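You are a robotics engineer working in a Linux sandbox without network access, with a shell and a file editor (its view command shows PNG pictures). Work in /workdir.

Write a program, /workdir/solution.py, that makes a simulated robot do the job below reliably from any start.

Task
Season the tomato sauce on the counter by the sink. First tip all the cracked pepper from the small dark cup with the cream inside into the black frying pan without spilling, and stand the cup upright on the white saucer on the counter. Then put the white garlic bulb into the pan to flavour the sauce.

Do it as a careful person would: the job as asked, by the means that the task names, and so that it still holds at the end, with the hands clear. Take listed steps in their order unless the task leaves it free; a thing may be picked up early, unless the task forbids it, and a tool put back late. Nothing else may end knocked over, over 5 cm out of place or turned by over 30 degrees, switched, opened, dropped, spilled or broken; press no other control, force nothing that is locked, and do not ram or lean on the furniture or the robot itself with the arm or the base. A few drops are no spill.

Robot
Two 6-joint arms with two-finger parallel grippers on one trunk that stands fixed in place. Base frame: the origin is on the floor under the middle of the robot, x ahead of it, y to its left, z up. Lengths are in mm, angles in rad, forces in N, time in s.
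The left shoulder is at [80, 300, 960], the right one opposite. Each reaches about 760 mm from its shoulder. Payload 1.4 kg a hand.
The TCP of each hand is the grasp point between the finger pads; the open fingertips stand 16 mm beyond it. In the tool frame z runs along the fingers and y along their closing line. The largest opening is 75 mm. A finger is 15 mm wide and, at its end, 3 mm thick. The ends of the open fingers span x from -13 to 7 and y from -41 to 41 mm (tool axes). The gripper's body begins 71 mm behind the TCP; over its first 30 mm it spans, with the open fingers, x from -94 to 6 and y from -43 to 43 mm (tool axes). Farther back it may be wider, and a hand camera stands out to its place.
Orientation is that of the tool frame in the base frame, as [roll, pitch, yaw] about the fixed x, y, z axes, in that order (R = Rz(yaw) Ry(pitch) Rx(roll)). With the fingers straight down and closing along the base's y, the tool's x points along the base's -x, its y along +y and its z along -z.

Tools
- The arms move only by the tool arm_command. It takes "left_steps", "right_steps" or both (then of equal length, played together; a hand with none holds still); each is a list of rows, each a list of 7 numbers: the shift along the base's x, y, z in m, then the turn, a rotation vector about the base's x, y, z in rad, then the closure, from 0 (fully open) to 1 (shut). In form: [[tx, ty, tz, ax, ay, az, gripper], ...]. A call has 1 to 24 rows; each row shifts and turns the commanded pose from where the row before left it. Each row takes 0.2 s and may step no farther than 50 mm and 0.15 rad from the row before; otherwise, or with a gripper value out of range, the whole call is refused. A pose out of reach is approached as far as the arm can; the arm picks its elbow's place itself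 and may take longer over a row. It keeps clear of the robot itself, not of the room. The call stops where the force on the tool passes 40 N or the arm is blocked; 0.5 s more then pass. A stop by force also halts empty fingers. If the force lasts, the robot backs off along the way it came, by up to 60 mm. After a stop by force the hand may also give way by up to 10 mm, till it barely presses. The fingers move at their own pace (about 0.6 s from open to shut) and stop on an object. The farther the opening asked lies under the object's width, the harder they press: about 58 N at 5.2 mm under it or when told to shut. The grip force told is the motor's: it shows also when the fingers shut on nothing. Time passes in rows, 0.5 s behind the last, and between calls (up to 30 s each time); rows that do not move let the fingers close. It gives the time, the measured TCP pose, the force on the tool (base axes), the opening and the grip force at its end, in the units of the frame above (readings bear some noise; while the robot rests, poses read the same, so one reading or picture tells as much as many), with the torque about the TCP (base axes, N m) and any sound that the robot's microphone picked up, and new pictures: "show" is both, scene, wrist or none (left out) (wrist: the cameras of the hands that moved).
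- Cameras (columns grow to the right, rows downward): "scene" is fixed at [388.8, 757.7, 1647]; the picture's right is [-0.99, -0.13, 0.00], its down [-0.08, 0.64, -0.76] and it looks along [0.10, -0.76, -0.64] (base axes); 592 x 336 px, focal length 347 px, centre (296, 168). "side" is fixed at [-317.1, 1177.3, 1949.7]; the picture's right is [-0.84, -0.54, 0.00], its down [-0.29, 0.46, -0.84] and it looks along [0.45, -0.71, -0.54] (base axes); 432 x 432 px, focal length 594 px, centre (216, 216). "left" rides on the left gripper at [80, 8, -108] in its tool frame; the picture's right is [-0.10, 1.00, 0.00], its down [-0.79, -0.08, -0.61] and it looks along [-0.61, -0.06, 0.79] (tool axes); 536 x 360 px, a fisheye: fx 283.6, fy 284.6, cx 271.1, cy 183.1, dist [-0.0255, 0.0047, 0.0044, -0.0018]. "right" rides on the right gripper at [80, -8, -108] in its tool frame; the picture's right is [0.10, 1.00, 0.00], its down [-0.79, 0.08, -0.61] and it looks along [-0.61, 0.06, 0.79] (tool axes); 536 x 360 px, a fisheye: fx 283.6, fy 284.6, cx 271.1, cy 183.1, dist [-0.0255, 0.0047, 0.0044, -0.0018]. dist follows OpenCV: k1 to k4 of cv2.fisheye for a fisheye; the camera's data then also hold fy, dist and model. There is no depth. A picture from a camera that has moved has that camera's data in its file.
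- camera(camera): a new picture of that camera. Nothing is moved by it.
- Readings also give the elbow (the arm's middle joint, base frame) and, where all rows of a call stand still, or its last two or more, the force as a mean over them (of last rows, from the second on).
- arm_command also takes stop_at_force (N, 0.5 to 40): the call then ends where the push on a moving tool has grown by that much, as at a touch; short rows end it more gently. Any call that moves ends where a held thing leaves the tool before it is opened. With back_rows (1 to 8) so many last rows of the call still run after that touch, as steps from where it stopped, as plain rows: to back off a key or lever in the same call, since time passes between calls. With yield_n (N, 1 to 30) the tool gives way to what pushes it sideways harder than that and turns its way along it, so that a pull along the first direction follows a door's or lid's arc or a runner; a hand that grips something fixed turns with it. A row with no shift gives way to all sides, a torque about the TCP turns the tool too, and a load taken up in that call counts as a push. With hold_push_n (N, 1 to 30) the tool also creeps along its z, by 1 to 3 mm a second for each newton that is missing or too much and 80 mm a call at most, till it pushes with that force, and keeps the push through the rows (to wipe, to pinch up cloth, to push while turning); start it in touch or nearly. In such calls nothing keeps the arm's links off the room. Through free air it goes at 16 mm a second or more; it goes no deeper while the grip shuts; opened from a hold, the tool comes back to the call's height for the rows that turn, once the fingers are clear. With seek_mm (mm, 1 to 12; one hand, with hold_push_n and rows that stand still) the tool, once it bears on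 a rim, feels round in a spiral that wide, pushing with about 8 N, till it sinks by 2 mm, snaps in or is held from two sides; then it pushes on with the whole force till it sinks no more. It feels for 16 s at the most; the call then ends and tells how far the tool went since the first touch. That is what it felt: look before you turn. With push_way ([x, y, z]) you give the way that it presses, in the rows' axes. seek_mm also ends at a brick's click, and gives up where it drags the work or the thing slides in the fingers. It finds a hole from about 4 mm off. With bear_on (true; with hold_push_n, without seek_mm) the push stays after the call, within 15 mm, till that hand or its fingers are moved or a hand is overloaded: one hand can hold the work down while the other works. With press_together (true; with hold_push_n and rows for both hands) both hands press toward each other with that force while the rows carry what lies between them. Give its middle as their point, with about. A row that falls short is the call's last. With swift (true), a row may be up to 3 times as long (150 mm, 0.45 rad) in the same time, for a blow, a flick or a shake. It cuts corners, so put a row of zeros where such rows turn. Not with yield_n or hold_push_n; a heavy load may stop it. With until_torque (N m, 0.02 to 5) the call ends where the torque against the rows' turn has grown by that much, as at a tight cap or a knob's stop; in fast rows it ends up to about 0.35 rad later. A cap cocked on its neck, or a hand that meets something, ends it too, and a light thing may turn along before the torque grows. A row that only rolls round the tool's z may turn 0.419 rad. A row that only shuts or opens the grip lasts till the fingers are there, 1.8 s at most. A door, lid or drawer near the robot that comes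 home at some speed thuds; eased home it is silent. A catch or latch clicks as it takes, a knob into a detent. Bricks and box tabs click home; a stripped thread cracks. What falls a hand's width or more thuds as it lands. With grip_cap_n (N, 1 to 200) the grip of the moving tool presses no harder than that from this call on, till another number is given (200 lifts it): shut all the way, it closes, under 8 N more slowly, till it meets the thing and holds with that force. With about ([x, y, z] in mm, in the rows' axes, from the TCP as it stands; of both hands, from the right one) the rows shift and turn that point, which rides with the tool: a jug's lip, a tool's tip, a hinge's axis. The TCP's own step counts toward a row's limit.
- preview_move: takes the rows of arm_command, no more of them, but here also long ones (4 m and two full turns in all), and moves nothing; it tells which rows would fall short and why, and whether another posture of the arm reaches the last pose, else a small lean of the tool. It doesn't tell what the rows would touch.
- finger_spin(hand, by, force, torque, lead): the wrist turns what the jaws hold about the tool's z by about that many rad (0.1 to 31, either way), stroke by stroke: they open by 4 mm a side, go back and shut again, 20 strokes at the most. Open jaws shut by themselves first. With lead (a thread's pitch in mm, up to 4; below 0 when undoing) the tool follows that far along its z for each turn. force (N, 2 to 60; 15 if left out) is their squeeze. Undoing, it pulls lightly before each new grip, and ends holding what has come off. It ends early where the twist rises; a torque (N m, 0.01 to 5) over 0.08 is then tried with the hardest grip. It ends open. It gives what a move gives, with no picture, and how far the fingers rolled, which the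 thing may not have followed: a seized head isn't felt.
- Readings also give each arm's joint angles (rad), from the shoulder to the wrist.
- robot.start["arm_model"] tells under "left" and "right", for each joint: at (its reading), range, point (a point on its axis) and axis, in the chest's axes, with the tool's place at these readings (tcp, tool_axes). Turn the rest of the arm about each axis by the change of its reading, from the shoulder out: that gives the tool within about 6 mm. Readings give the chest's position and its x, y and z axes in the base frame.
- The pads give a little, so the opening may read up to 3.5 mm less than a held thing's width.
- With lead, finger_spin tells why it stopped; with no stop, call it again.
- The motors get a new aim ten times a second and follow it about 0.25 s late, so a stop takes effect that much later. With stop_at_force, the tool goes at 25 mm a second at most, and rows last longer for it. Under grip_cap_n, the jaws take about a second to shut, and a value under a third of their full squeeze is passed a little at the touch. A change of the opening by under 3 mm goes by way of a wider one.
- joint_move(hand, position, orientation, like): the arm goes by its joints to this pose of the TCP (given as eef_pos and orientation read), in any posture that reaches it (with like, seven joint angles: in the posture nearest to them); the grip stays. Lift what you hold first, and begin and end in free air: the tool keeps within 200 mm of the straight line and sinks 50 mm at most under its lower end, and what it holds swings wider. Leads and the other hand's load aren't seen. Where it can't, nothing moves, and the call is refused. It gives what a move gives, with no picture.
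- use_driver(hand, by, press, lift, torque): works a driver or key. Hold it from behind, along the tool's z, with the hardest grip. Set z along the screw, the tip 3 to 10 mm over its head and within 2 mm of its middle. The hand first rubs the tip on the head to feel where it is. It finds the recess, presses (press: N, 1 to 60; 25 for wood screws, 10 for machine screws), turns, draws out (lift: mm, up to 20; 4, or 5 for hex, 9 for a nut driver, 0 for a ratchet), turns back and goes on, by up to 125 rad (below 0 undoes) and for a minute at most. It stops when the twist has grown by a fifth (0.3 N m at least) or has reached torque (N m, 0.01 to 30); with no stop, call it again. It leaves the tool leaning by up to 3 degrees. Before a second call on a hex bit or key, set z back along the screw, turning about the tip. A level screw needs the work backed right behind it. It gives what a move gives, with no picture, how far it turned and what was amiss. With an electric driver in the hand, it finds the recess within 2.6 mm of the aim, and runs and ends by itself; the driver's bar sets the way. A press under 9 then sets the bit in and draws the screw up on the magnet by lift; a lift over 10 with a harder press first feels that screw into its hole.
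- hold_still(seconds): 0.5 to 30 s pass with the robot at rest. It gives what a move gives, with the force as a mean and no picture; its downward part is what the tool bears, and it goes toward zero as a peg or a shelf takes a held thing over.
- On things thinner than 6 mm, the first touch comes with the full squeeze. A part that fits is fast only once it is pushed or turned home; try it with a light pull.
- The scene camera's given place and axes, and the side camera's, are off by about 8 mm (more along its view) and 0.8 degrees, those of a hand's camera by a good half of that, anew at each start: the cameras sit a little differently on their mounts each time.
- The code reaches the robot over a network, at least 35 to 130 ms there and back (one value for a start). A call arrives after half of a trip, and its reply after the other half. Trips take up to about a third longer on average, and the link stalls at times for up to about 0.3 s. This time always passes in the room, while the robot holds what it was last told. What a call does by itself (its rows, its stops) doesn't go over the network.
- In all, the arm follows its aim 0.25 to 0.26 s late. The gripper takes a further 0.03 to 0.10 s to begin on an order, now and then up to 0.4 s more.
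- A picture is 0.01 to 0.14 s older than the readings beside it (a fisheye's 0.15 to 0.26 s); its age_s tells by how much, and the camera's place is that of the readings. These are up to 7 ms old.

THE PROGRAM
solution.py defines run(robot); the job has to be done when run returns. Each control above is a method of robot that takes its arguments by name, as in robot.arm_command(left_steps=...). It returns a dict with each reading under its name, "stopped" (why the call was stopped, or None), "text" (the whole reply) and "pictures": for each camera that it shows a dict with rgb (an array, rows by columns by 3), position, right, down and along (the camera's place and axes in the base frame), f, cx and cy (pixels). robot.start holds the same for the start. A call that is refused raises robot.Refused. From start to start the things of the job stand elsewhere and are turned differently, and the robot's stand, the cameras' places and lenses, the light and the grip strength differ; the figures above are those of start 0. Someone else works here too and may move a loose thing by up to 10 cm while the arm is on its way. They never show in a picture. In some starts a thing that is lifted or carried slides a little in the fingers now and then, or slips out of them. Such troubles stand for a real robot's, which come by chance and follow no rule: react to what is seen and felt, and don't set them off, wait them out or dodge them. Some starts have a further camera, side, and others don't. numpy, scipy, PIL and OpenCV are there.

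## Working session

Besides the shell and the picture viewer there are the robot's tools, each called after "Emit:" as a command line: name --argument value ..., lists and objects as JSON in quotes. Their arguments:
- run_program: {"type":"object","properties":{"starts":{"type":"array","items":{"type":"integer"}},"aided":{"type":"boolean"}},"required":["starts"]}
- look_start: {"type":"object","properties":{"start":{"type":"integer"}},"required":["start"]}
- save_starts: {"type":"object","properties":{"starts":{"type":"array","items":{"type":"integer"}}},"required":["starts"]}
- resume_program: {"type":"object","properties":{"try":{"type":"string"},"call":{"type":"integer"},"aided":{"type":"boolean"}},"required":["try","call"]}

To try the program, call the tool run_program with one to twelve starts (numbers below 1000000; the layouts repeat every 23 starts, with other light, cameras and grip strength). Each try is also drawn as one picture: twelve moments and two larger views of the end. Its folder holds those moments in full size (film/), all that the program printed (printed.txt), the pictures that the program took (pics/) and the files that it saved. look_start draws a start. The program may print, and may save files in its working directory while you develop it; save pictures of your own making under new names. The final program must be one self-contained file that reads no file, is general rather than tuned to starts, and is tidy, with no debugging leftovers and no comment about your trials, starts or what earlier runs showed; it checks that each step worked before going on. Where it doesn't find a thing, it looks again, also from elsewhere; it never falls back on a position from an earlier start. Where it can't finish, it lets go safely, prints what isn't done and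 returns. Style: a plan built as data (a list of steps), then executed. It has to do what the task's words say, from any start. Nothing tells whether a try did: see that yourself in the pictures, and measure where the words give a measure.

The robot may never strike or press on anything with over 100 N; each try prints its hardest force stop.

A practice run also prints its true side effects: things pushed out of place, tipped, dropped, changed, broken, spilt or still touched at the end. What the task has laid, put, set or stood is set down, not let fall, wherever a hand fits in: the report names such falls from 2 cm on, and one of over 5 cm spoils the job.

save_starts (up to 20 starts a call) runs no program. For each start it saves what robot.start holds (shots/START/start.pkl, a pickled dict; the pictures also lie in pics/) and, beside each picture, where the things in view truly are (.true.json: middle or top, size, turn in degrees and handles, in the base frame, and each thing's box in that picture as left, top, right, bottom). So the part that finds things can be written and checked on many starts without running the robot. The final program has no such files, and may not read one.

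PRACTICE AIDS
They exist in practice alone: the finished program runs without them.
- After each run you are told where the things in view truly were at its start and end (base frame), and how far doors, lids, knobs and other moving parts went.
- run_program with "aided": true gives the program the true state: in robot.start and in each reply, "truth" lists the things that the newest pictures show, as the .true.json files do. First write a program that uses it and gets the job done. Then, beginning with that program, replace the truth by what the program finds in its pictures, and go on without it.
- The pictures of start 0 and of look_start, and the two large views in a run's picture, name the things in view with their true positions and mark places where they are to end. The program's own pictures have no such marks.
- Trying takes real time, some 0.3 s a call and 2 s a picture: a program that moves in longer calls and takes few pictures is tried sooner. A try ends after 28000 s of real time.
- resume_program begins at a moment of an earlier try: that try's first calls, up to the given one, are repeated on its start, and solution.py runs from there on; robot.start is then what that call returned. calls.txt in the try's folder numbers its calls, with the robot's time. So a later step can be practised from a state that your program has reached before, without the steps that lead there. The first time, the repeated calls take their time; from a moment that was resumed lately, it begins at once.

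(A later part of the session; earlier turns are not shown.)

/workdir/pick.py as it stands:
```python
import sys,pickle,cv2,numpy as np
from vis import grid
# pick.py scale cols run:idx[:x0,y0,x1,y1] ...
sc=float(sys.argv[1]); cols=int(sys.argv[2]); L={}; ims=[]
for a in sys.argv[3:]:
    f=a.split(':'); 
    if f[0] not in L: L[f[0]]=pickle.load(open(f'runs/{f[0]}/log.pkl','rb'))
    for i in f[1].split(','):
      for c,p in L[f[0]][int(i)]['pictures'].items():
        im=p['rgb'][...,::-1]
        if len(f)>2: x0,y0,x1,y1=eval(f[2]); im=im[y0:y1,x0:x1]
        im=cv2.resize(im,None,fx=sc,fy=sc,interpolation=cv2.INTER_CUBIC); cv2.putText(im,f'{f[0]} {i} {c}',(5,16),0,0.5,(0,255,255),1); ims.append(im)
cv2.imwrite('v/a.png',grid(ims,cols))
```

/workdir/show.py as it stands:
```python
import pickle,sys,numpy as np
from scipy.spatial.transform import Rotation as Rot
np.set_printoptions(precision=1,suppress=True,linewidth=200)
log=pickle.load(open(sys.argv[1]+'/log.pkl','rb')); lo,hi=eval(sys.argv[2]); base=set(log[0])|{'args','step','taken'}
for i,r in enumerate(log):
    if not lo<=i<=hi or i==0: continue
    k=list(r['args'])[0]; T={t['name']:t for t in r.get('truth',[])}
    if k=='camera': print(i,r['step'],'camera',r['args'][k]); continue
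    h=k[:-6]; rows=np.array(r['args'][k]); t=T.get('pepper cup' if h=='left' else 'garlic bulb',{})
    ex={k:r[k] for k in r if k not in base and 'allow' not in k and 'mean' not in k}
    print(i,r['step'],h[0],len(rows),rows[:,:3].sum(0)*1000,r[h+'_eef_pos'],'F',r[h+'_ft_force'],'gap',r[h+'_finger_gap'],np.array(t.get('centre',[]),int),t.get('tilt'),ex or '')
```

View /workdir/v/a.png

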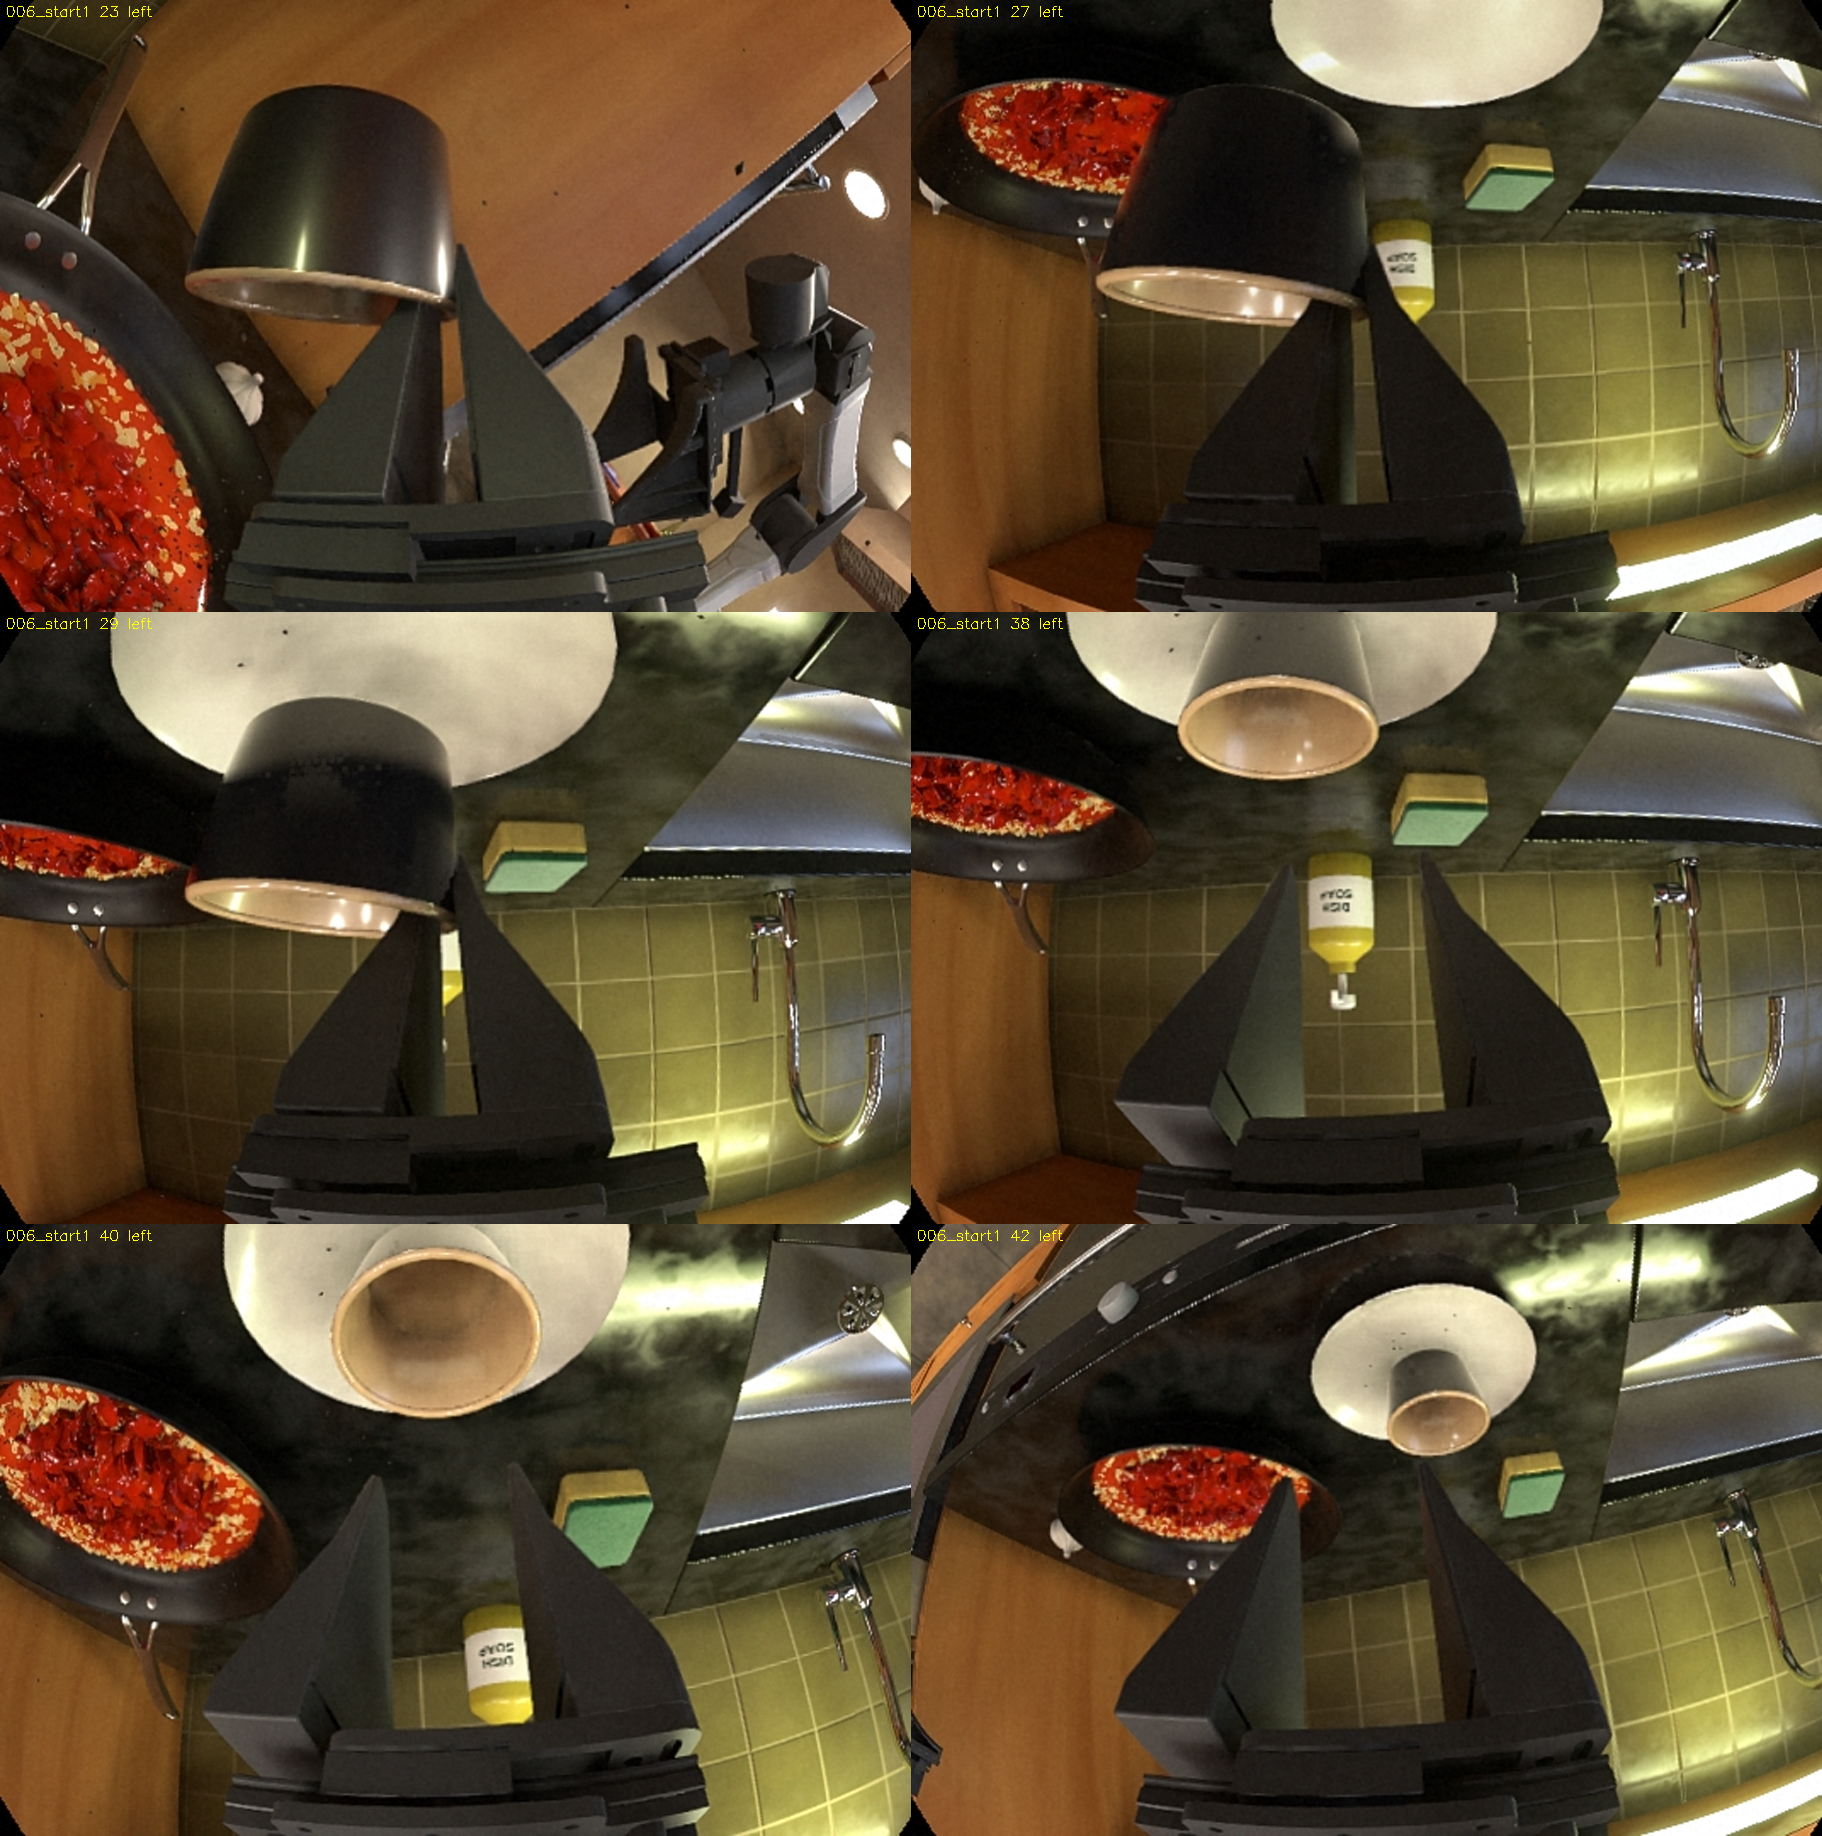

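```bash
cd /workdir && python - <<'E'
import pickle,glob,numpy as np
for r in sorted(glob.glob('runs/*')):
    log=pickle.load(open(r+'/log.pkl','rb'))
    print(r,[(i,l.get('step','')[:6],list(l['pictures'])[0][0]) for i,l in enumerate(log) if l['pictures'] and i>0])
l=log[-1]; print(l['truth']); print(l['text'][:1500])
E
```

```text
runs/003_start0 [(5, '', 's'), (7, '', 'r'), (8, '', 'r'), (9, '', 'l'), (10, '', 's'), (11, '', 's')]
runs/004_start0 [(3, '', 'l'), (4, '', 'l'), (5, '', 'l'), (7, '', 'r'), (9, '', 'l'), (14, '', 'l'), (15, '', 'l'), (16, '', 's'), (22, '', 'r'), (24, '', 'r'), (26, '', 'r'), (28, '', 'r'), (30, '', 'r'), (32, '', 'r'), (34, '', 'r'), (36, '', 'r'), (38, '', 'r'), (40, '', 'r'), (41, '', 'l'), (42, '', 's'), (43, '', 's'), (57, '', 's'), (66, '', 'l'), (67, '', 's'), (68, '', 'l'), (69, '', 'r')]
runs/005_start0 [(3, '', 'r'), (5, '', 'l'), (6, '', 'l'), (11, '', 'l'), (18, '', 'r'), (20, '', 'r'), (22, '', 'r'), (24, '', 'r'), (26, '', 'r'), (28, '', 'r'), (30, '', 'r'), (32, '', 'r'), (34, '', 'r'), (36, '', 'r'), (37, '', 'l'), (38, '', 's'), (52, '', 's'), (61, '', 'l'), (62, '', 's'), (63, '', 'l'), (64, '', 'r')]
runs/005_start23 [(3, '', 'r'), (5, '', 'l'), (6, '', 'l'), (11, '', 'l'), (18, '', 'r'), (20, '', 'r'), (22, '', 'r'), (24, '', 'r'), (26, '', 'r'), (28, '', 'r'), (30, '', 'r'), (32, '', 'r'), (34, '', 'r'), (36, '', 'r'), (37, '', 'l'), (38, '', 's'), (52, '', 's'), (61, '', 'l'), (62, '', 's'), (63, '', 'l'), (64, '', 'r')]
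runs/005_start46 [(3, '', 'r'), (5, '', 'l'), (6, '', 'l'), (11, '', 'l'), (18, '', 'r'), (20, '', 'r'), (22, '', 'r'), (24, '', 'r'), (26, '', 'r'), (28, '', 'r'), (30, '', 'r'), (32, '', 'r'), (34, '', 'r'), (36, '', 'r'), (37, '', 'l'), (38, '', 's'), (52, '', 's'), (61, '', 'l'), (62, '', 's'), (63, '', 'l'), (64, '', 'r')]
runs/006_start1 [(5, 'survey', 'l'), (6, 'survey', 'r'), (7, 'survey', 's'), (9, 'pick_c', 'l'), (12, 'pick_c', 'l'), (16, 'pick_c', 'l'), (17, 'pour', 'r'), (19, 'pour', 'l'), (20, 'pour', 'r'), (23, 'pour', 'l'), (27, 'stand_', 'l'), (29, 'stand_', 'l'), (38, 'stand_', 'l'), (40, 'stand_', 'l'), (42, 'stand_', 'l'), (44, 'pick_g', 'r'), (46, 'pick_g', 'r'), (49, 'pick_g', 'r'), (53, 'pick_g', 'r'), (55, 'add_ga', 'r'), (56, 'add_ga', 'l'), (69, 'add_ga', 'r'), (71, 'pick_g', 'r'), (73, 'pick_g', 'r'), (78, 'pick_g', 'r'), (81, 'pick_g', 'r'), (83, 'add_ga', 'r'), (84, 'add_ga', 'l'), (91, 'add_ga', 'r'), (94, 'add_ga', 'r'), (95, 'add_ga', 's')]
runs/006_start10 [(3, 'survey', 'l'), (4, 'survey', 'r'), (5, 'survey', 's'), (7, 'pick_c', 'l'), (10, 'pick_c', 'l'), (14, 'pick_c', 'l'), (15, 'pour', 'r'), (17, 'pour', 'l'), (18, 'pour', 'r'), (21, 'pour', 'l'), (25, 'stand_', 'l'), (27, 'stand_', 'l'), (36, 'stand_', 'l'), (38, 'stand_', 'l'), (40, 'stand_', 'l'), (42, 'pick_g', 'r'), (44, 'pick_g', 'r'), (47, 'pick_g', 'r'), (50, 'pick_g', 'r'), (52, 'add_ga', 'r'), (53, 'add_ga', 'l'), (66, 'add_ga', 'r'), (68, 'pick_g', 'r'), (70, 'pick_g', 'r'), (74, 'pick_g', 'r'), (77, 'pick_g', 'r'), (79, 'add_ga', 'r'), (80, 'add_ga', 'l'), (87, 'add_ga', 'r'), (90, 'add_ga', 'r'), (91, 'add_ga', 's')]
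runs/006_start2 [(5, 'survey', 'l'), (6, 'survey', 'r'), (7, 'survey', 's'), (9, 'pick_c', 'l'), (12, 'pick_c', 'l'), (16, 'pick_c', 'l'), (17, 'pour', 'r'), (19, 'pour', 'l'), (20, 'pour', 'r'), (23, 'pour', 'l'), (27, 'stand_', 'l'), (29, 'stand_', 'l'), (39, 'stand_', 'l'), (41, 'stand_', 'l'), (43, 'stand_', 'l'), (45, 'pick_g', 'r'), (47, 'pick_g', 'r'), (50, 'pick_g', 'r'), (54, 'pick_g', 'r'), (56, 'add_ga', 'r'), (57, 'add_ga', 'l'), (70, 'add_ga', 'r'), (72, 'pick_g', 'r'), (74, 'pick_g', 'r'), (78, 'pick_g', 'r'), (81, 'pick_g', 'r'), (83, 'add_ga', 'r'), (84, 'add_ga', 'l'), (95, 'add_ga', 'r'), (97, 'pick_g', 'r'), (99, 'pick_g', 'r'), (104, 'pick_g', 'r'), (107, 'pick_g', 'r'), (109, 'add_ga', 'r'), (110, 'add_ga', 'l'), (120, 'add_ga', 'r'), (122, 'pick_g', 'r'), (124, 'pick_g', 'r'), (129, 'pick_g', 'r'), (132, 'pick_g', 'r'), (134, 'add_ga', 'r'), (135, 'add_ga', 'l'), (142, 'add_ga', 'r'), (145, 'add_ga', 'r'), (146, 'add_ga', 's')]
runs/006_start4 [(5, 'survey', 'l'), (6, 'survey', 'r'), (7, 'survey', 's'), (9, 'pick_c', 'l'), (14, 'pick_c', 'l'), (18, 'pick_c', 'l'), (19, 'pour', 'r'), (21, 'pour', 'l'), (22, 'pour', 'r'), (25, 'pour', 'l'), (29, 'stand_', 'l'), (31, 'stand_', 'l'), (40, 'stand_', 'l'), (42, 'stand_', 'l'), (44, 'stand_', 'l'), (46, 'pick_g', 'r'), (48, 'pick_g', 'r'), (53, 'pick_g', 'r'), (57, 'pick_g', 'r'), (59, 'add_ga', 'r'), (60, 'add_ga', 'l'), (73, 'add_ga', 'r'), (75, 'pick_g', 'r'), (77, 'pick_g', 'r'), (82, 'pick_g', 'r'), (85, 'pick_g', 'r'), (87, 'add_ga', 'r'), (88, 'add_ga', 'l'), (94, 'add_ga', 'r'), (97, 'add_ga', 'r'), (98, 'add_ga', 's')]
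[{'name': 'pepper cup', 'centre': [484.0, 292.0, 909.0], 'size': [78.0, 76.0, 51.0], 'yaw': -157.0, 'tilt': 0, 'foot_top_z': [883.0, 934.0]}, {'name': 'frying pan', 'centre': [713.0, -120.0, 928.0], 'size': [552.0, 307.0, 115.0], 'yaw': -35.0, 'tilt': 0, 'foot_top_z': [870.0, 985.0], 'handles': [[842.0, -211.0, 966.0]]}, {'name': 'saucer', 'centre': [481.0, 289.0, 882.0], 'size': [176.0, 176.0, 25.0], 'yaw': -110.0, 'tilt': 0, 'foot_top_z': [870.0, 895.0]}, {'name': 'garlic bulb', 'centre': [538.0, -83.0, 905.0], 'size': [56.0, 56.0, 51.0], 'yaw': -90.0, 'tilt': 17, 'foot_top_z': [871.0, 939.0]}, {'name': 'dishwasher start button', 'centre': [362.0, -280.0, 751.0], 'handles': [[360.0, -280.0, 751.0]], 'moves': 'slides', 'axis': [1.0, 0.0, 0.0], 'now': -0.0, 'shut_open': [0.0, 2.0]}, {'name': 'lower oven mode dial', 'centre': [334.0, -579.0, 989.0], 'handles': [[331.0, -579.0, 989.0]], 'moves': 'turns', 'axis': [1.0, 0.0, 0.0], 'pivot': [345.0, -579.0, 989.0], 'now': 0.0, 'shut_open': [0.0, 270.0]}, {'name': 'dishwasher program dial', 'centre': [353.0, 0.0, 757.0], 'handles': [[350.0, 0.0, 757.0]], 'moves': 'turns', 'axis': [1.0, 0.0, 0.0], 'pivot': [364.0, 0.0, 757.0], 'now': 0.0, 'shut_open': [0.0, 240.0]}, {'name': 'dishwasher power button', 'centre': [362.0, 60.0, 751.0], 'handles': [[360.0, 60.0, 751.0]], 'moves': 'slides', 'axis': [1.0, 0.0, 0.0], 'now': -0.0, 'shut_open': [0.0, 2.0]}, {'name': 'sponge', 'centre': [700.0, 330.0, 886.0], 'corners': [[750.0, 351.0, 887.0], [661.0, 367.0, 873.0], [651.0, 308.0, 887.0], [739.0, 292.0, 899.0]], 'top_z': 902.0}]
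taken
```

```bash
cd /workdir && python pick.py 1.15 3 006_start2:23,41,43 006_start4:25,42,44 006_start10:21,38,40 005_start0:37,63 005_start23:37
```

```text
(no output)
```

View /workdir/v/a.png

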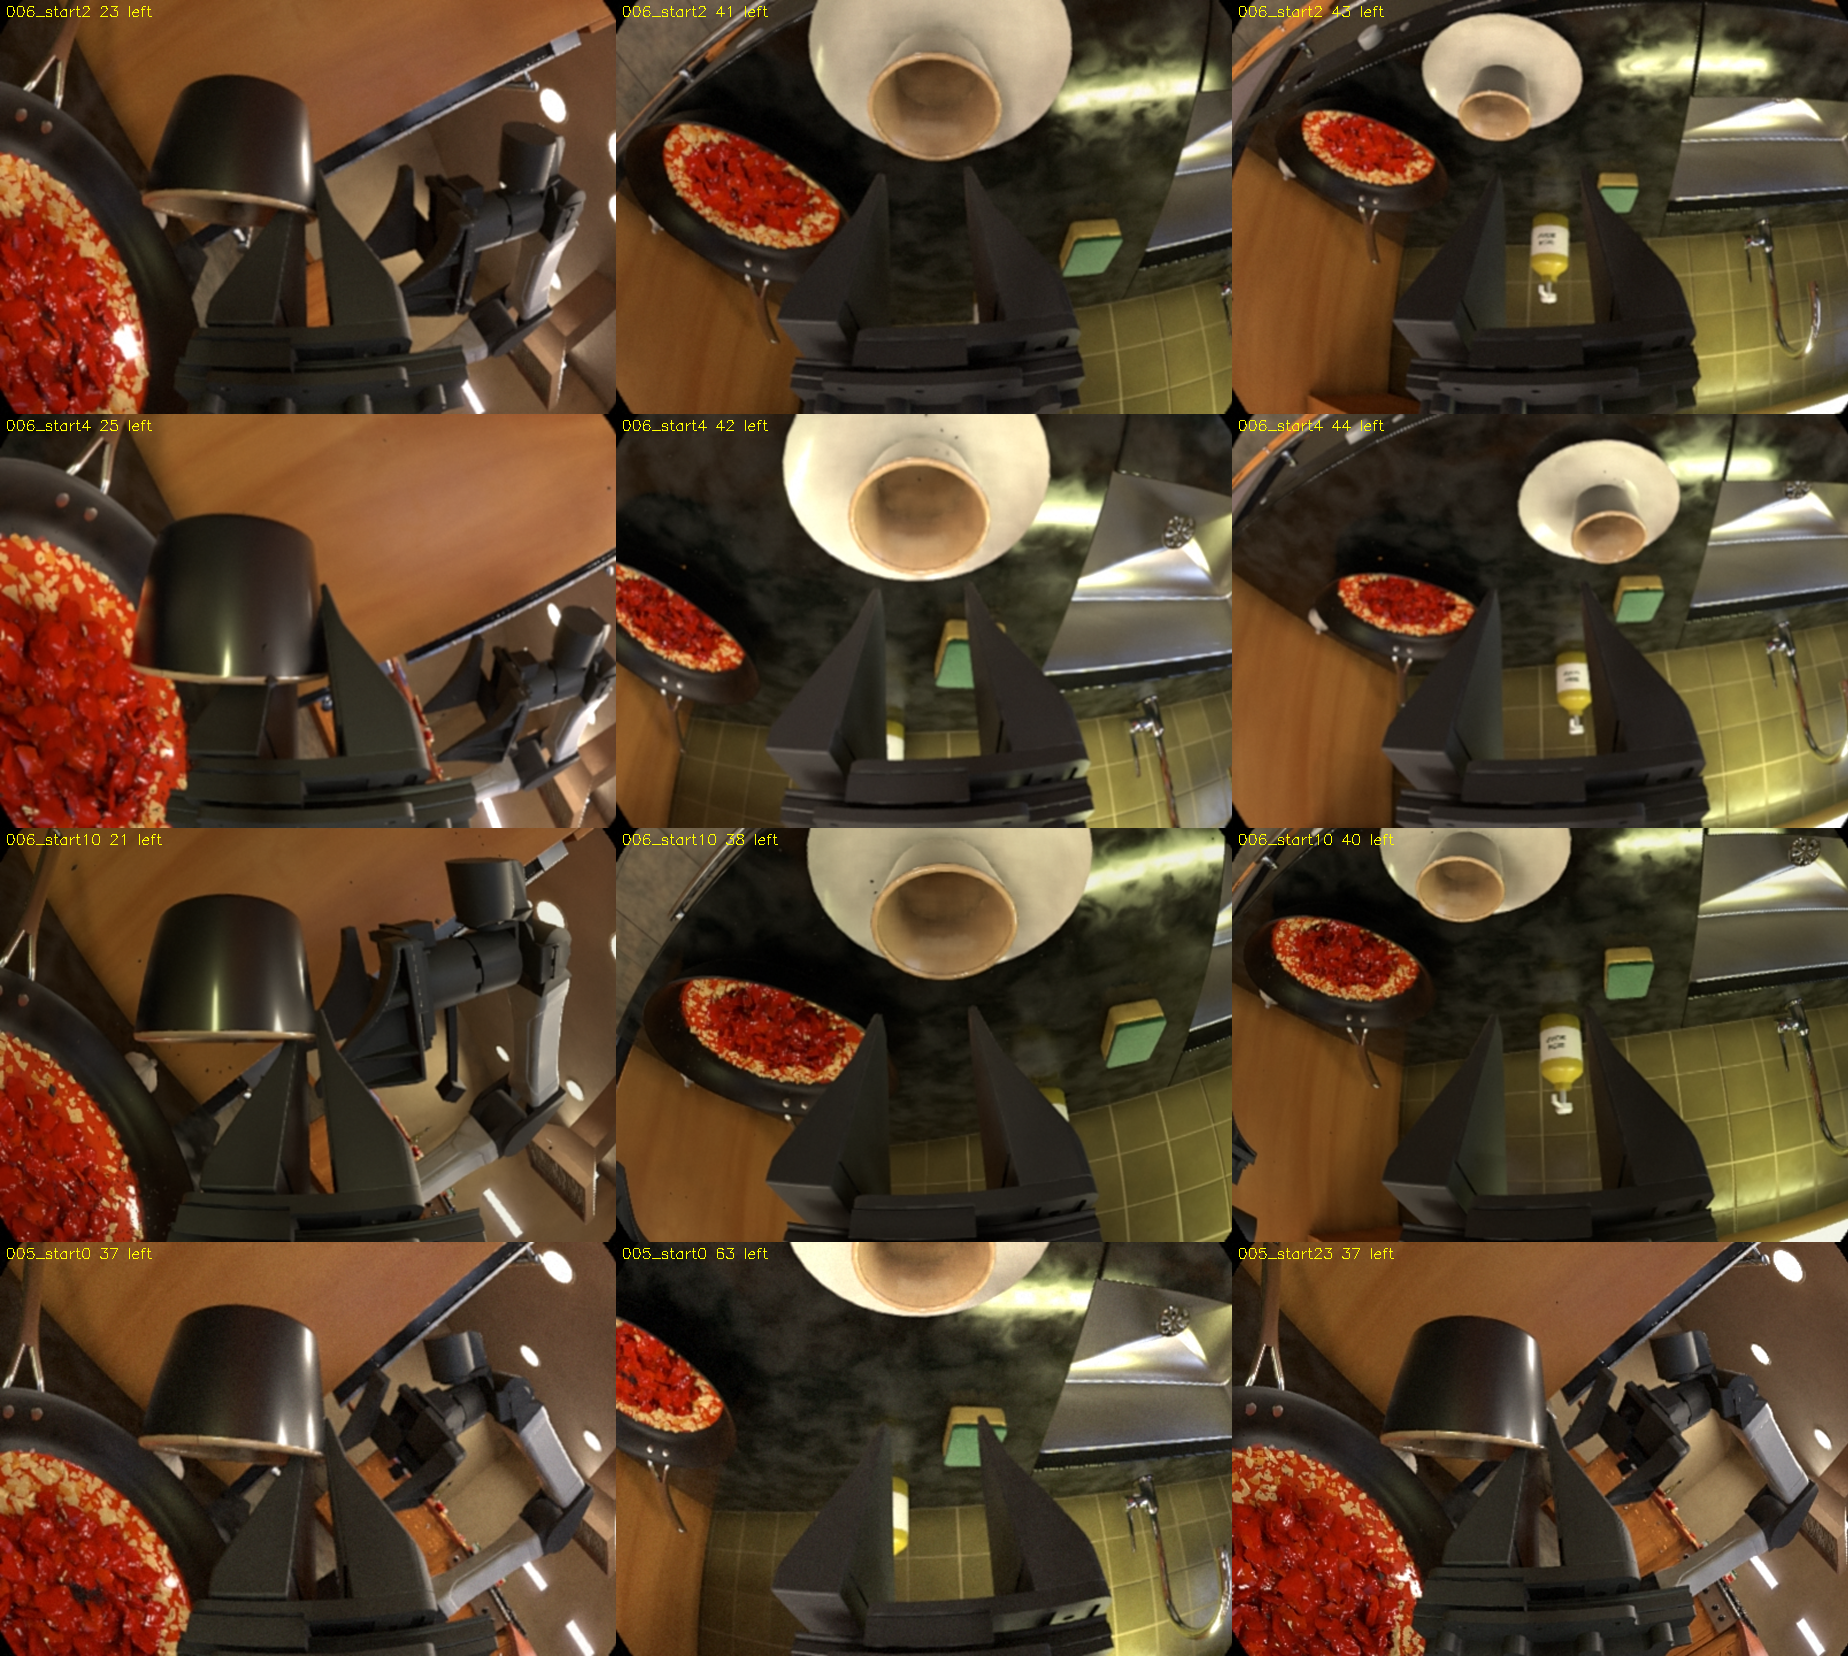

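```bash
cd /workdir && ls -la runs/006_start1/film; python -c "
import cv2,glob
for f in sorted(glob.glob('runs/006_start1/film/*')): print(f,cv2.imread(f).shape if f.endswith('png') else '')"; for s in 1 2 4 10; do python show.py runs/006_start$s 1,200 | grep ' pour l' | cut -c1-200; done; python show.py runs/005_start0 15,40 2>&1 | tail -3; cat runs/005_start0/calls.txt | sed -n 15,42p | cut -c1-160
```

```text
total 3416
drwxr-xr-x 2 agent agent   4096 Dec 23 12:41 .
drwxr-xr-x 4 agent agent   4096 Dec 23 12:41 ..
-rw-r--r-- 1 agent agent 326209 Jan  1  1970 00_0s.png
-rw-r--r-- 1 agent agent 327323 Jan  1  1970 01_7s.png
-rw-r--r-- 1 agent agent 274462 Jan  1  1970 02_18s.png
-rw-r--r-- 1 agent agent 275949 Jan  1  1970 03_36s.png
-rw-r--r-- 1 agent agent 275053 Jan  1  1970 04_47s.png
-rw-r--r-- 1 agent agent 277058 Jan  1  1970 05_60s.png
-rw-r--r-- 1 agent agent 276977 Jan  1  1970 06_66s.png
-rw-r--r-- 1 agent agent 275398 Jan  1  1970 07_78s.png
-rw-r--r-- 1 agent agent 275367 Jan  1  1970 08_92s.png
-rw-r--r-- 1 agent agent 275753 Jan  1  1970 09_102s.png
-rw-r--r-- 1 agent agent 275265 Jan  1  1970 10_114s.png
-rw-r--r-- 1 agent agent 327666 Jan  1  1970 11_114s.png
runs/006_start1/film/00_0s.png (400, 640, 3)
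runs/006_start1/film/01_7s.png (400, 640, 3)
runs/006_start1/film/02_18s.png (400, 640, 3)
runs/006_start1/film/03_36s.png (400, 640, 3)
runs/006_start1/film/04_47s.png (400, 640, 3)
runs/006_start1/film/05_60s.png (400, 640, 3)
runs/006_start1/film/06_66s.png (400, 640, 3)
runs/006_start1/film/07_78s.png (400, 640, 3)
runs/006_start1/film/08_92s.png (400, 640, 3)
runs/006_start1/film/09_102s.png (400, 640, 3)
runs/006_start1/film/10_114s.png (400, 640, 3)
runs/006_start1/film/11_114s.png (400, 640, 3)
18 pour l 8 [ -61.7 -171.8   -3. ] [562.5, 75.4, 999.1] F [2.8, -0.5, -1.6] gap 5.8 [542  46 979] 12 
21 pour l 24 [ 41.2 -88.4  22.4] [611.2, -15.2, 1013.1] F [2.7, -0.7, -2.8] gap 5.8 [612 -30 995] 81 
22 pour l 19 [-52.7   4.6  54.5] [561.5, -12.0, 1079.1] F [1.8, -0.1, -1.1] gap 5.8 [ 576  -23 1084] 128 
24 pour l 24 [ 28.2  72.7 -68.1] [581.6, 59.9, 1005.9] F [-4.2, 1.3, -5.7] gap 5.8 [561  32 984] 21 
25 pour l 2 [-16.7  11.1  -8.8] [566.8, 70.6, 1005.3] F [7.7, -2.7, 2.3] gap 5.8 [546  41 985] 13 
18 pour l 10 [ -46.1 -225.9   -4.1] [519.2, -8.1, 1009.4] F [-10.6, 6.6, -6.1] gap 6.0 [490 -29 989] 4 
21 pour l 24 [ 25.6 -96.   26. ] [550.2, -105.7, 1015.2] F [5.5, -3.2, -1.6] gap 6.0 [ 546 -113  977] 74 
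22 pour l 19 [-53.5  13.2  55.2] [499.1, -94.8, 1083.7] F [-0.5, -0.6, 1.4] gap 6.0 [ 521 -105 1062] 121 
24 pour l 24 [ 42.7  69.  -72.1] [534.9, -24.4, 1011.1] F [1.7, -1.5, -0.6] gap 6.0 [505 -44 985] 12 
25 pour l 2 [-14.8  13.8  -9.1] [521.9, -8.5, 1002.0] F [5.9, -3.5, -0.4] gap 6.0 [491 -31 981] 4 
20 pour l 10 [ -77.3 -227.8  -11. ] [613.0, 29.5, 1001.1] F [-2.3, 1.3, -2.7] gap 12.1 [590  12 990] 5 
23 pour l 24 [ 19.5 -77.4  27.8] [637.6, -52.1, 1009.9] F [10.5, -4.6, -2.5] gap 11.8 [635 -49 970] 75 
24 pour l 16 [-50.4   2.5  41.2] [590.4, -53.0, 1054.4] F [5.5, -3.5, -3.5] gap 11.8 [ 612  -51 1023] 115 
26 pour l 24 [ 43.   67.2 -60.1] [624.3, 17.2, 991.9] F [12.2, -5.4, -0.1] gap 11.8 [599   1 974] 13 
27 pour l 2 [-12.    7.8  -8.9] [614.4, 27.5, 989.3] F [13.1, -6.4, 2.1] gap 11.8 [590   8 976] 5 
16 pour l 12 [ -35.3 -277.5   -3.2] [468.8, -19.6, 1005.2] F [-4.0, 4.0, -2.7] gap 5.2 [436 -49 986] 7 
19 pour l 24 [  7.  -78.6  26.7] [480.6, -103.4, 1018.7] F [0.2, 0.5, -1.6] gap 4.9 [ 477 -121 1001] 77 
20 pour l 19 [-54.   12.3  54.5] [429.4, -95.0, 1080.3] F [-0.2, 1.0, 0.4] gap 4.9 [ 440 -108 1088] 126 
22 pour l 24 [ 59.   54.1 -72.2] [480.1, -40.0, 1012.6] F [2.0, -1.9, 0.4] gap 4.9 [448 -67 989] 15 
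23 pour l 2 [-12.   12.2  -9. ] [469.2, -25.7, 1005.5] F [-6.6, 4.8, -4.9] gap 4.9 [435 -56 986] 8 
    k=list(r['args'])[0]; T={t['name']:t for t in r.get('truth',[])}
           ~^^^^^^^^
KeyError: 'args'
15 23.7 s arm_command
16 25.3 s arm_command
17 26.8 s arm_command
18 26.9 s camera
19 28.5 s arm_command
20 28.5 s camera
21 30.1 s arm_command
22 30.2 s camera
23 31.8 s arm_command
24 31.8 s camera
25 33.4 s arm_command
26 33.5 s camera
27 35.0 s arm_command
28 35.1 s camera
29 36.7 s arm_command
30 36.7 s camera
31 38.3 s arm_command
32 38.3 s camera
33 39.9 s arm_command
34 40.0 s camera
35 41.6 s arm_command
36 41.6 s camera
37 41.7 s camera
38 41.8 s camera
39 43.0 s arm_command
40 43.9 s arm_command
41 44.9 s arm_command
42 45.9 s arm_command
```

View /workdir/runs/006_start1/film.png

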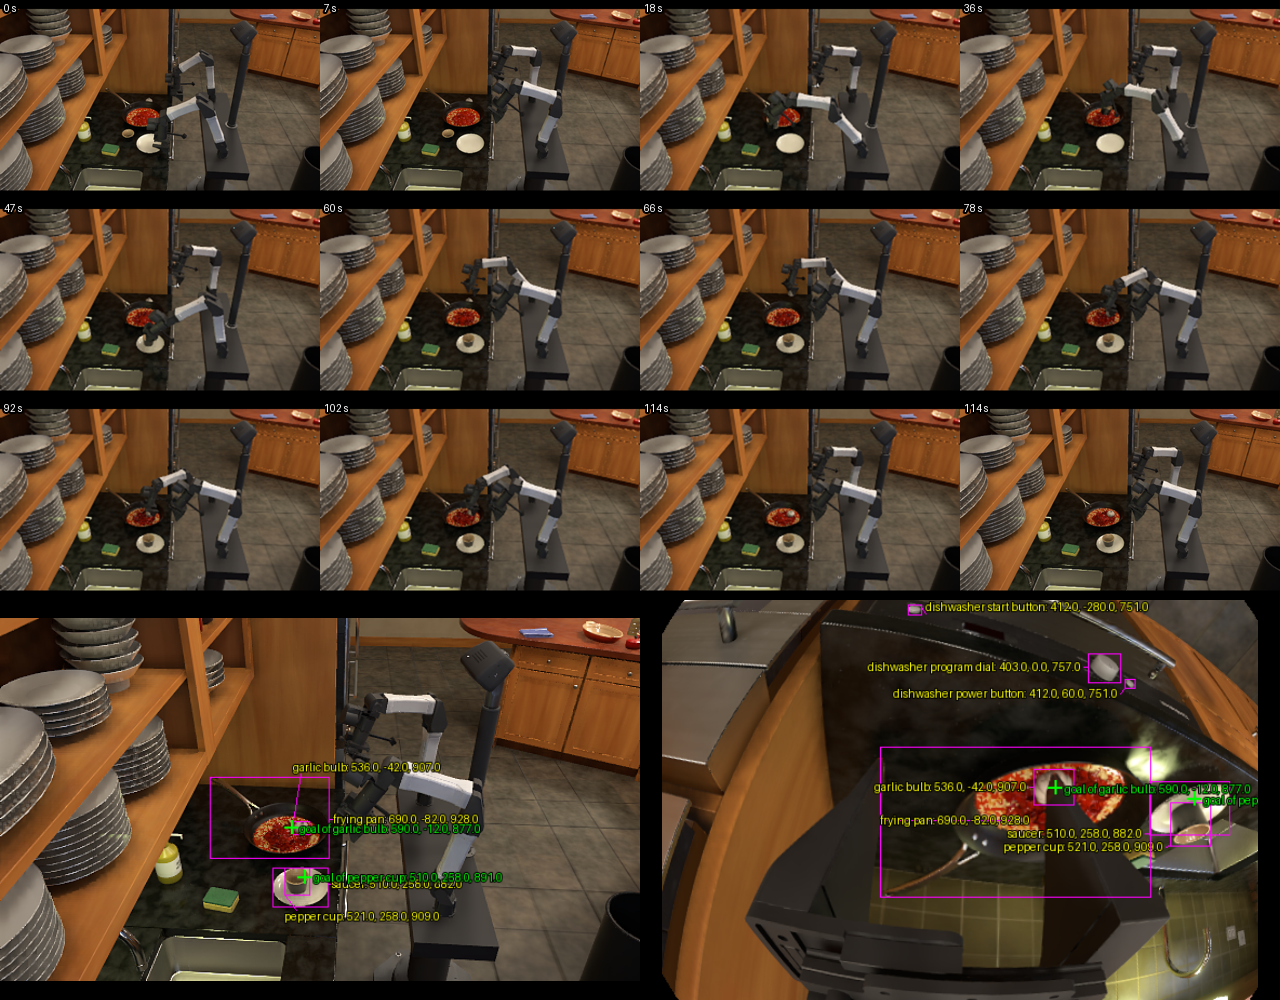

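```bash
cd /workdir && python - <<'E'
import pickle,numpy as np
np.set_printoptions(precision=1,suppress=True,linewidth=200)
for r in ['005_start0','005_start23','005_start46']:
    log=pickle.load(open(f'runs/{r}/log.pkl','rb'))
    for i in range(16,40):
        T={t['name']:t for t in log[i].get('truth',[])}
        if 'left_eef_pos' in log[i]: print(r,i,log[i]['time_s'],log[i]['left_eef_pos'],T['pepper cup']['centre'],T['pepper cup']['tilt'],T['pepper cup']['foot_top_z'])
E
python pick.py 3 4 005_start0:24,26,28,30,32,34,36:220,60,380,250 005_start23:28,30,32,34,36:220,60,380,250
```

```text
005_start0 16 25.3 [591.9, -68.8, 1026.9] [577.0, -85.0, 994.0] 41 [944.0, 1045.0]
005_start0 17 26.8 [598.7, -84.7, 1029.4] [587.0, -101.0, 997.0] 50 [943.0, 1050.0]
005_start0 19 28.5 [597.6, -95.9, 1026.5] [588.0, -113.0, 994.0] 58 [940.0, 1048.0]
005_start0 21 30.1 [592.4, -102.4, 1020.7] [586.0, -120.0, 988.0] 67 [936.0, 1041.0]
005_start0 23 31.8 [584.0, -105.5, 1017.2] [582.0, -123.0, 986.0] 76 [937.0, 1035.0]
005_start0 25 33.4 [574.0, -105.6, 1018.3] [576.0, -124.0, 990.0] 86 [946.0, 1033.0]
005_start0 27 35.0 [564.0, -104.0, 1023.7] [571.0, -122.0, 999.0] 95 [958.0, 1039.0]
005_start0 29 36.7 [552.5, -102.6, 1029.1] [563.0, -121.0, 1009.0] 105 [963.0, 1055.0]
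005_start0 31 38.3 [541.8, -99.9, 1037.6] [556.0, -119.0, 1023.0] 114 [972.0, 1074.0]
005_start0 33 39.9 [532.6, -96.8, 1052.7] [549.0, -116.0, 1043.0] 123 [989.0, 1097.0]
005_start0 35 41.6 [523.5, -92.5, 1077.2] [541.0, -113.0, 1074.0] 131 [1020.0, 1128.0]
005_start0 39 43.0 [529.5, -96.4, 1048.2] [548.0, -114.0, 1041.0] 124 [986.0, 1095.0]
005_start23 16 24.9 [591.9, -68.0, 1026.8] [576.0, -85.0, 996.0] 41 [945.0, 1047.0]
005_start23 17 26.4 [598.3, -85.5, 1030.1] [585.0, -102.0, 998.0] 49 [945.0, 1052.0]
005_start23 19 28.1 [598.3, -96.5, 1027.2] [587.0, -114.0, 995.0] 58 [941.0, 1050.0]
005_start23 21 29.7 [592.2, -103.4, 1021.0] [584.0, -121.0, 989.0] 66 [936.0, 1042.0]
005_start23 23 31.3 [584.3, -105.8, 1018.0] [580.0, -124.0, 987.0] 75 [938.0, 1037.0]
005_start23 25 32.9 [574.5, -106.0, 1018.4] [575.0, -123.0, 990.0] 85 [946.0, 1033.0]
005_start23 27 34.5 [563.1, -105.0, 1025.2] [568.0, -123.0, 1000.0] 95 [960.0, 1040.0]
005_start23 29 36.1 [552.3, -103.1, 1028.7] [562.0, -121.0, 1008.0] 104 [962.0, 1054.0]
005_start23 31 37.7 [542.4, -100.6, 1036.5] [555.0, -119.0, 1021.0] 113 [969.0, 1072.0]
005_start23 33 39.3 [532.7, -97.8, 1051.4] [548.0, -117.0, 1041.0] 121 [986.0, 1095.0]
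005_start23 35 40.9 [524.0, -92.5, 1077.6] [540.0, -112.0, 1073.0] 130 [1018.0, 1127.0]
005_start23 39 42.1 [532.0, -95.0, 1049.6] [547.0, -114.0, 1040.0] 123 [986.0, 1095.0]
005_start46 16 25.3 [592.3, -68.0, 1028.4] [571.0, -84.0, 1002.0] 39 [953.0, 1052.0]
005_start46 17 26.9 [599.0, -84.4, 1029.4] [581.0, -99.0, 1002.0] 47 [950.0, 1054.0]
005_start46 19 28.5 [598.7, -95.9, 1026.2] [583.0, -110.0, 998.0] 56 [945.0, 1051.0]
005_start46 21 30.2 [592.2, -102.1, 1018.1] [579.0, -116.0, 988.0] 64 [937.0, 1040.0]
005_start46 23 31.9 [584.4, -104.5, 1014.5] [575.0, -118.0, 985.0] 73 [937.0, 1033.0]
005_start46 25 33.5 [575.4, -105.1, 1017.8] [571.0, -119.0, 990.0] 83 [948.0, 1032.0]
005_start46 27 35.2 [563.7, -104.2, 1023.3] [564.0, -118.0, 998.0] 93 [956.0, 1039.0]
005_start46 29 36.9 [552.7, -100.9, 1029.9] [558.0, -115.0, 1008.0] 102 [960.0, 1057.0]
005_start46 31 38.5 [542.3, -99.2, 1038.8] [551.0, -113.0, 1021.0] 111 [968.0, 1074.0]
005_start46 33 40.2 [532.2, -96.8, 1053.7] [544.0, -111.0, 1041.0] 120 [985.0, 1096.0]
005_start46 35 41.8 [524.4, -92.4, 1077.4] [537.0, -107.0, 1069.0] 128 [1013.0, 1125.0]
005_start46 39 43.1 [531.1, -96.2, 1050.4] [543.0, -110.0, 1038.0] 121 [982.0, 1094.0]
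```

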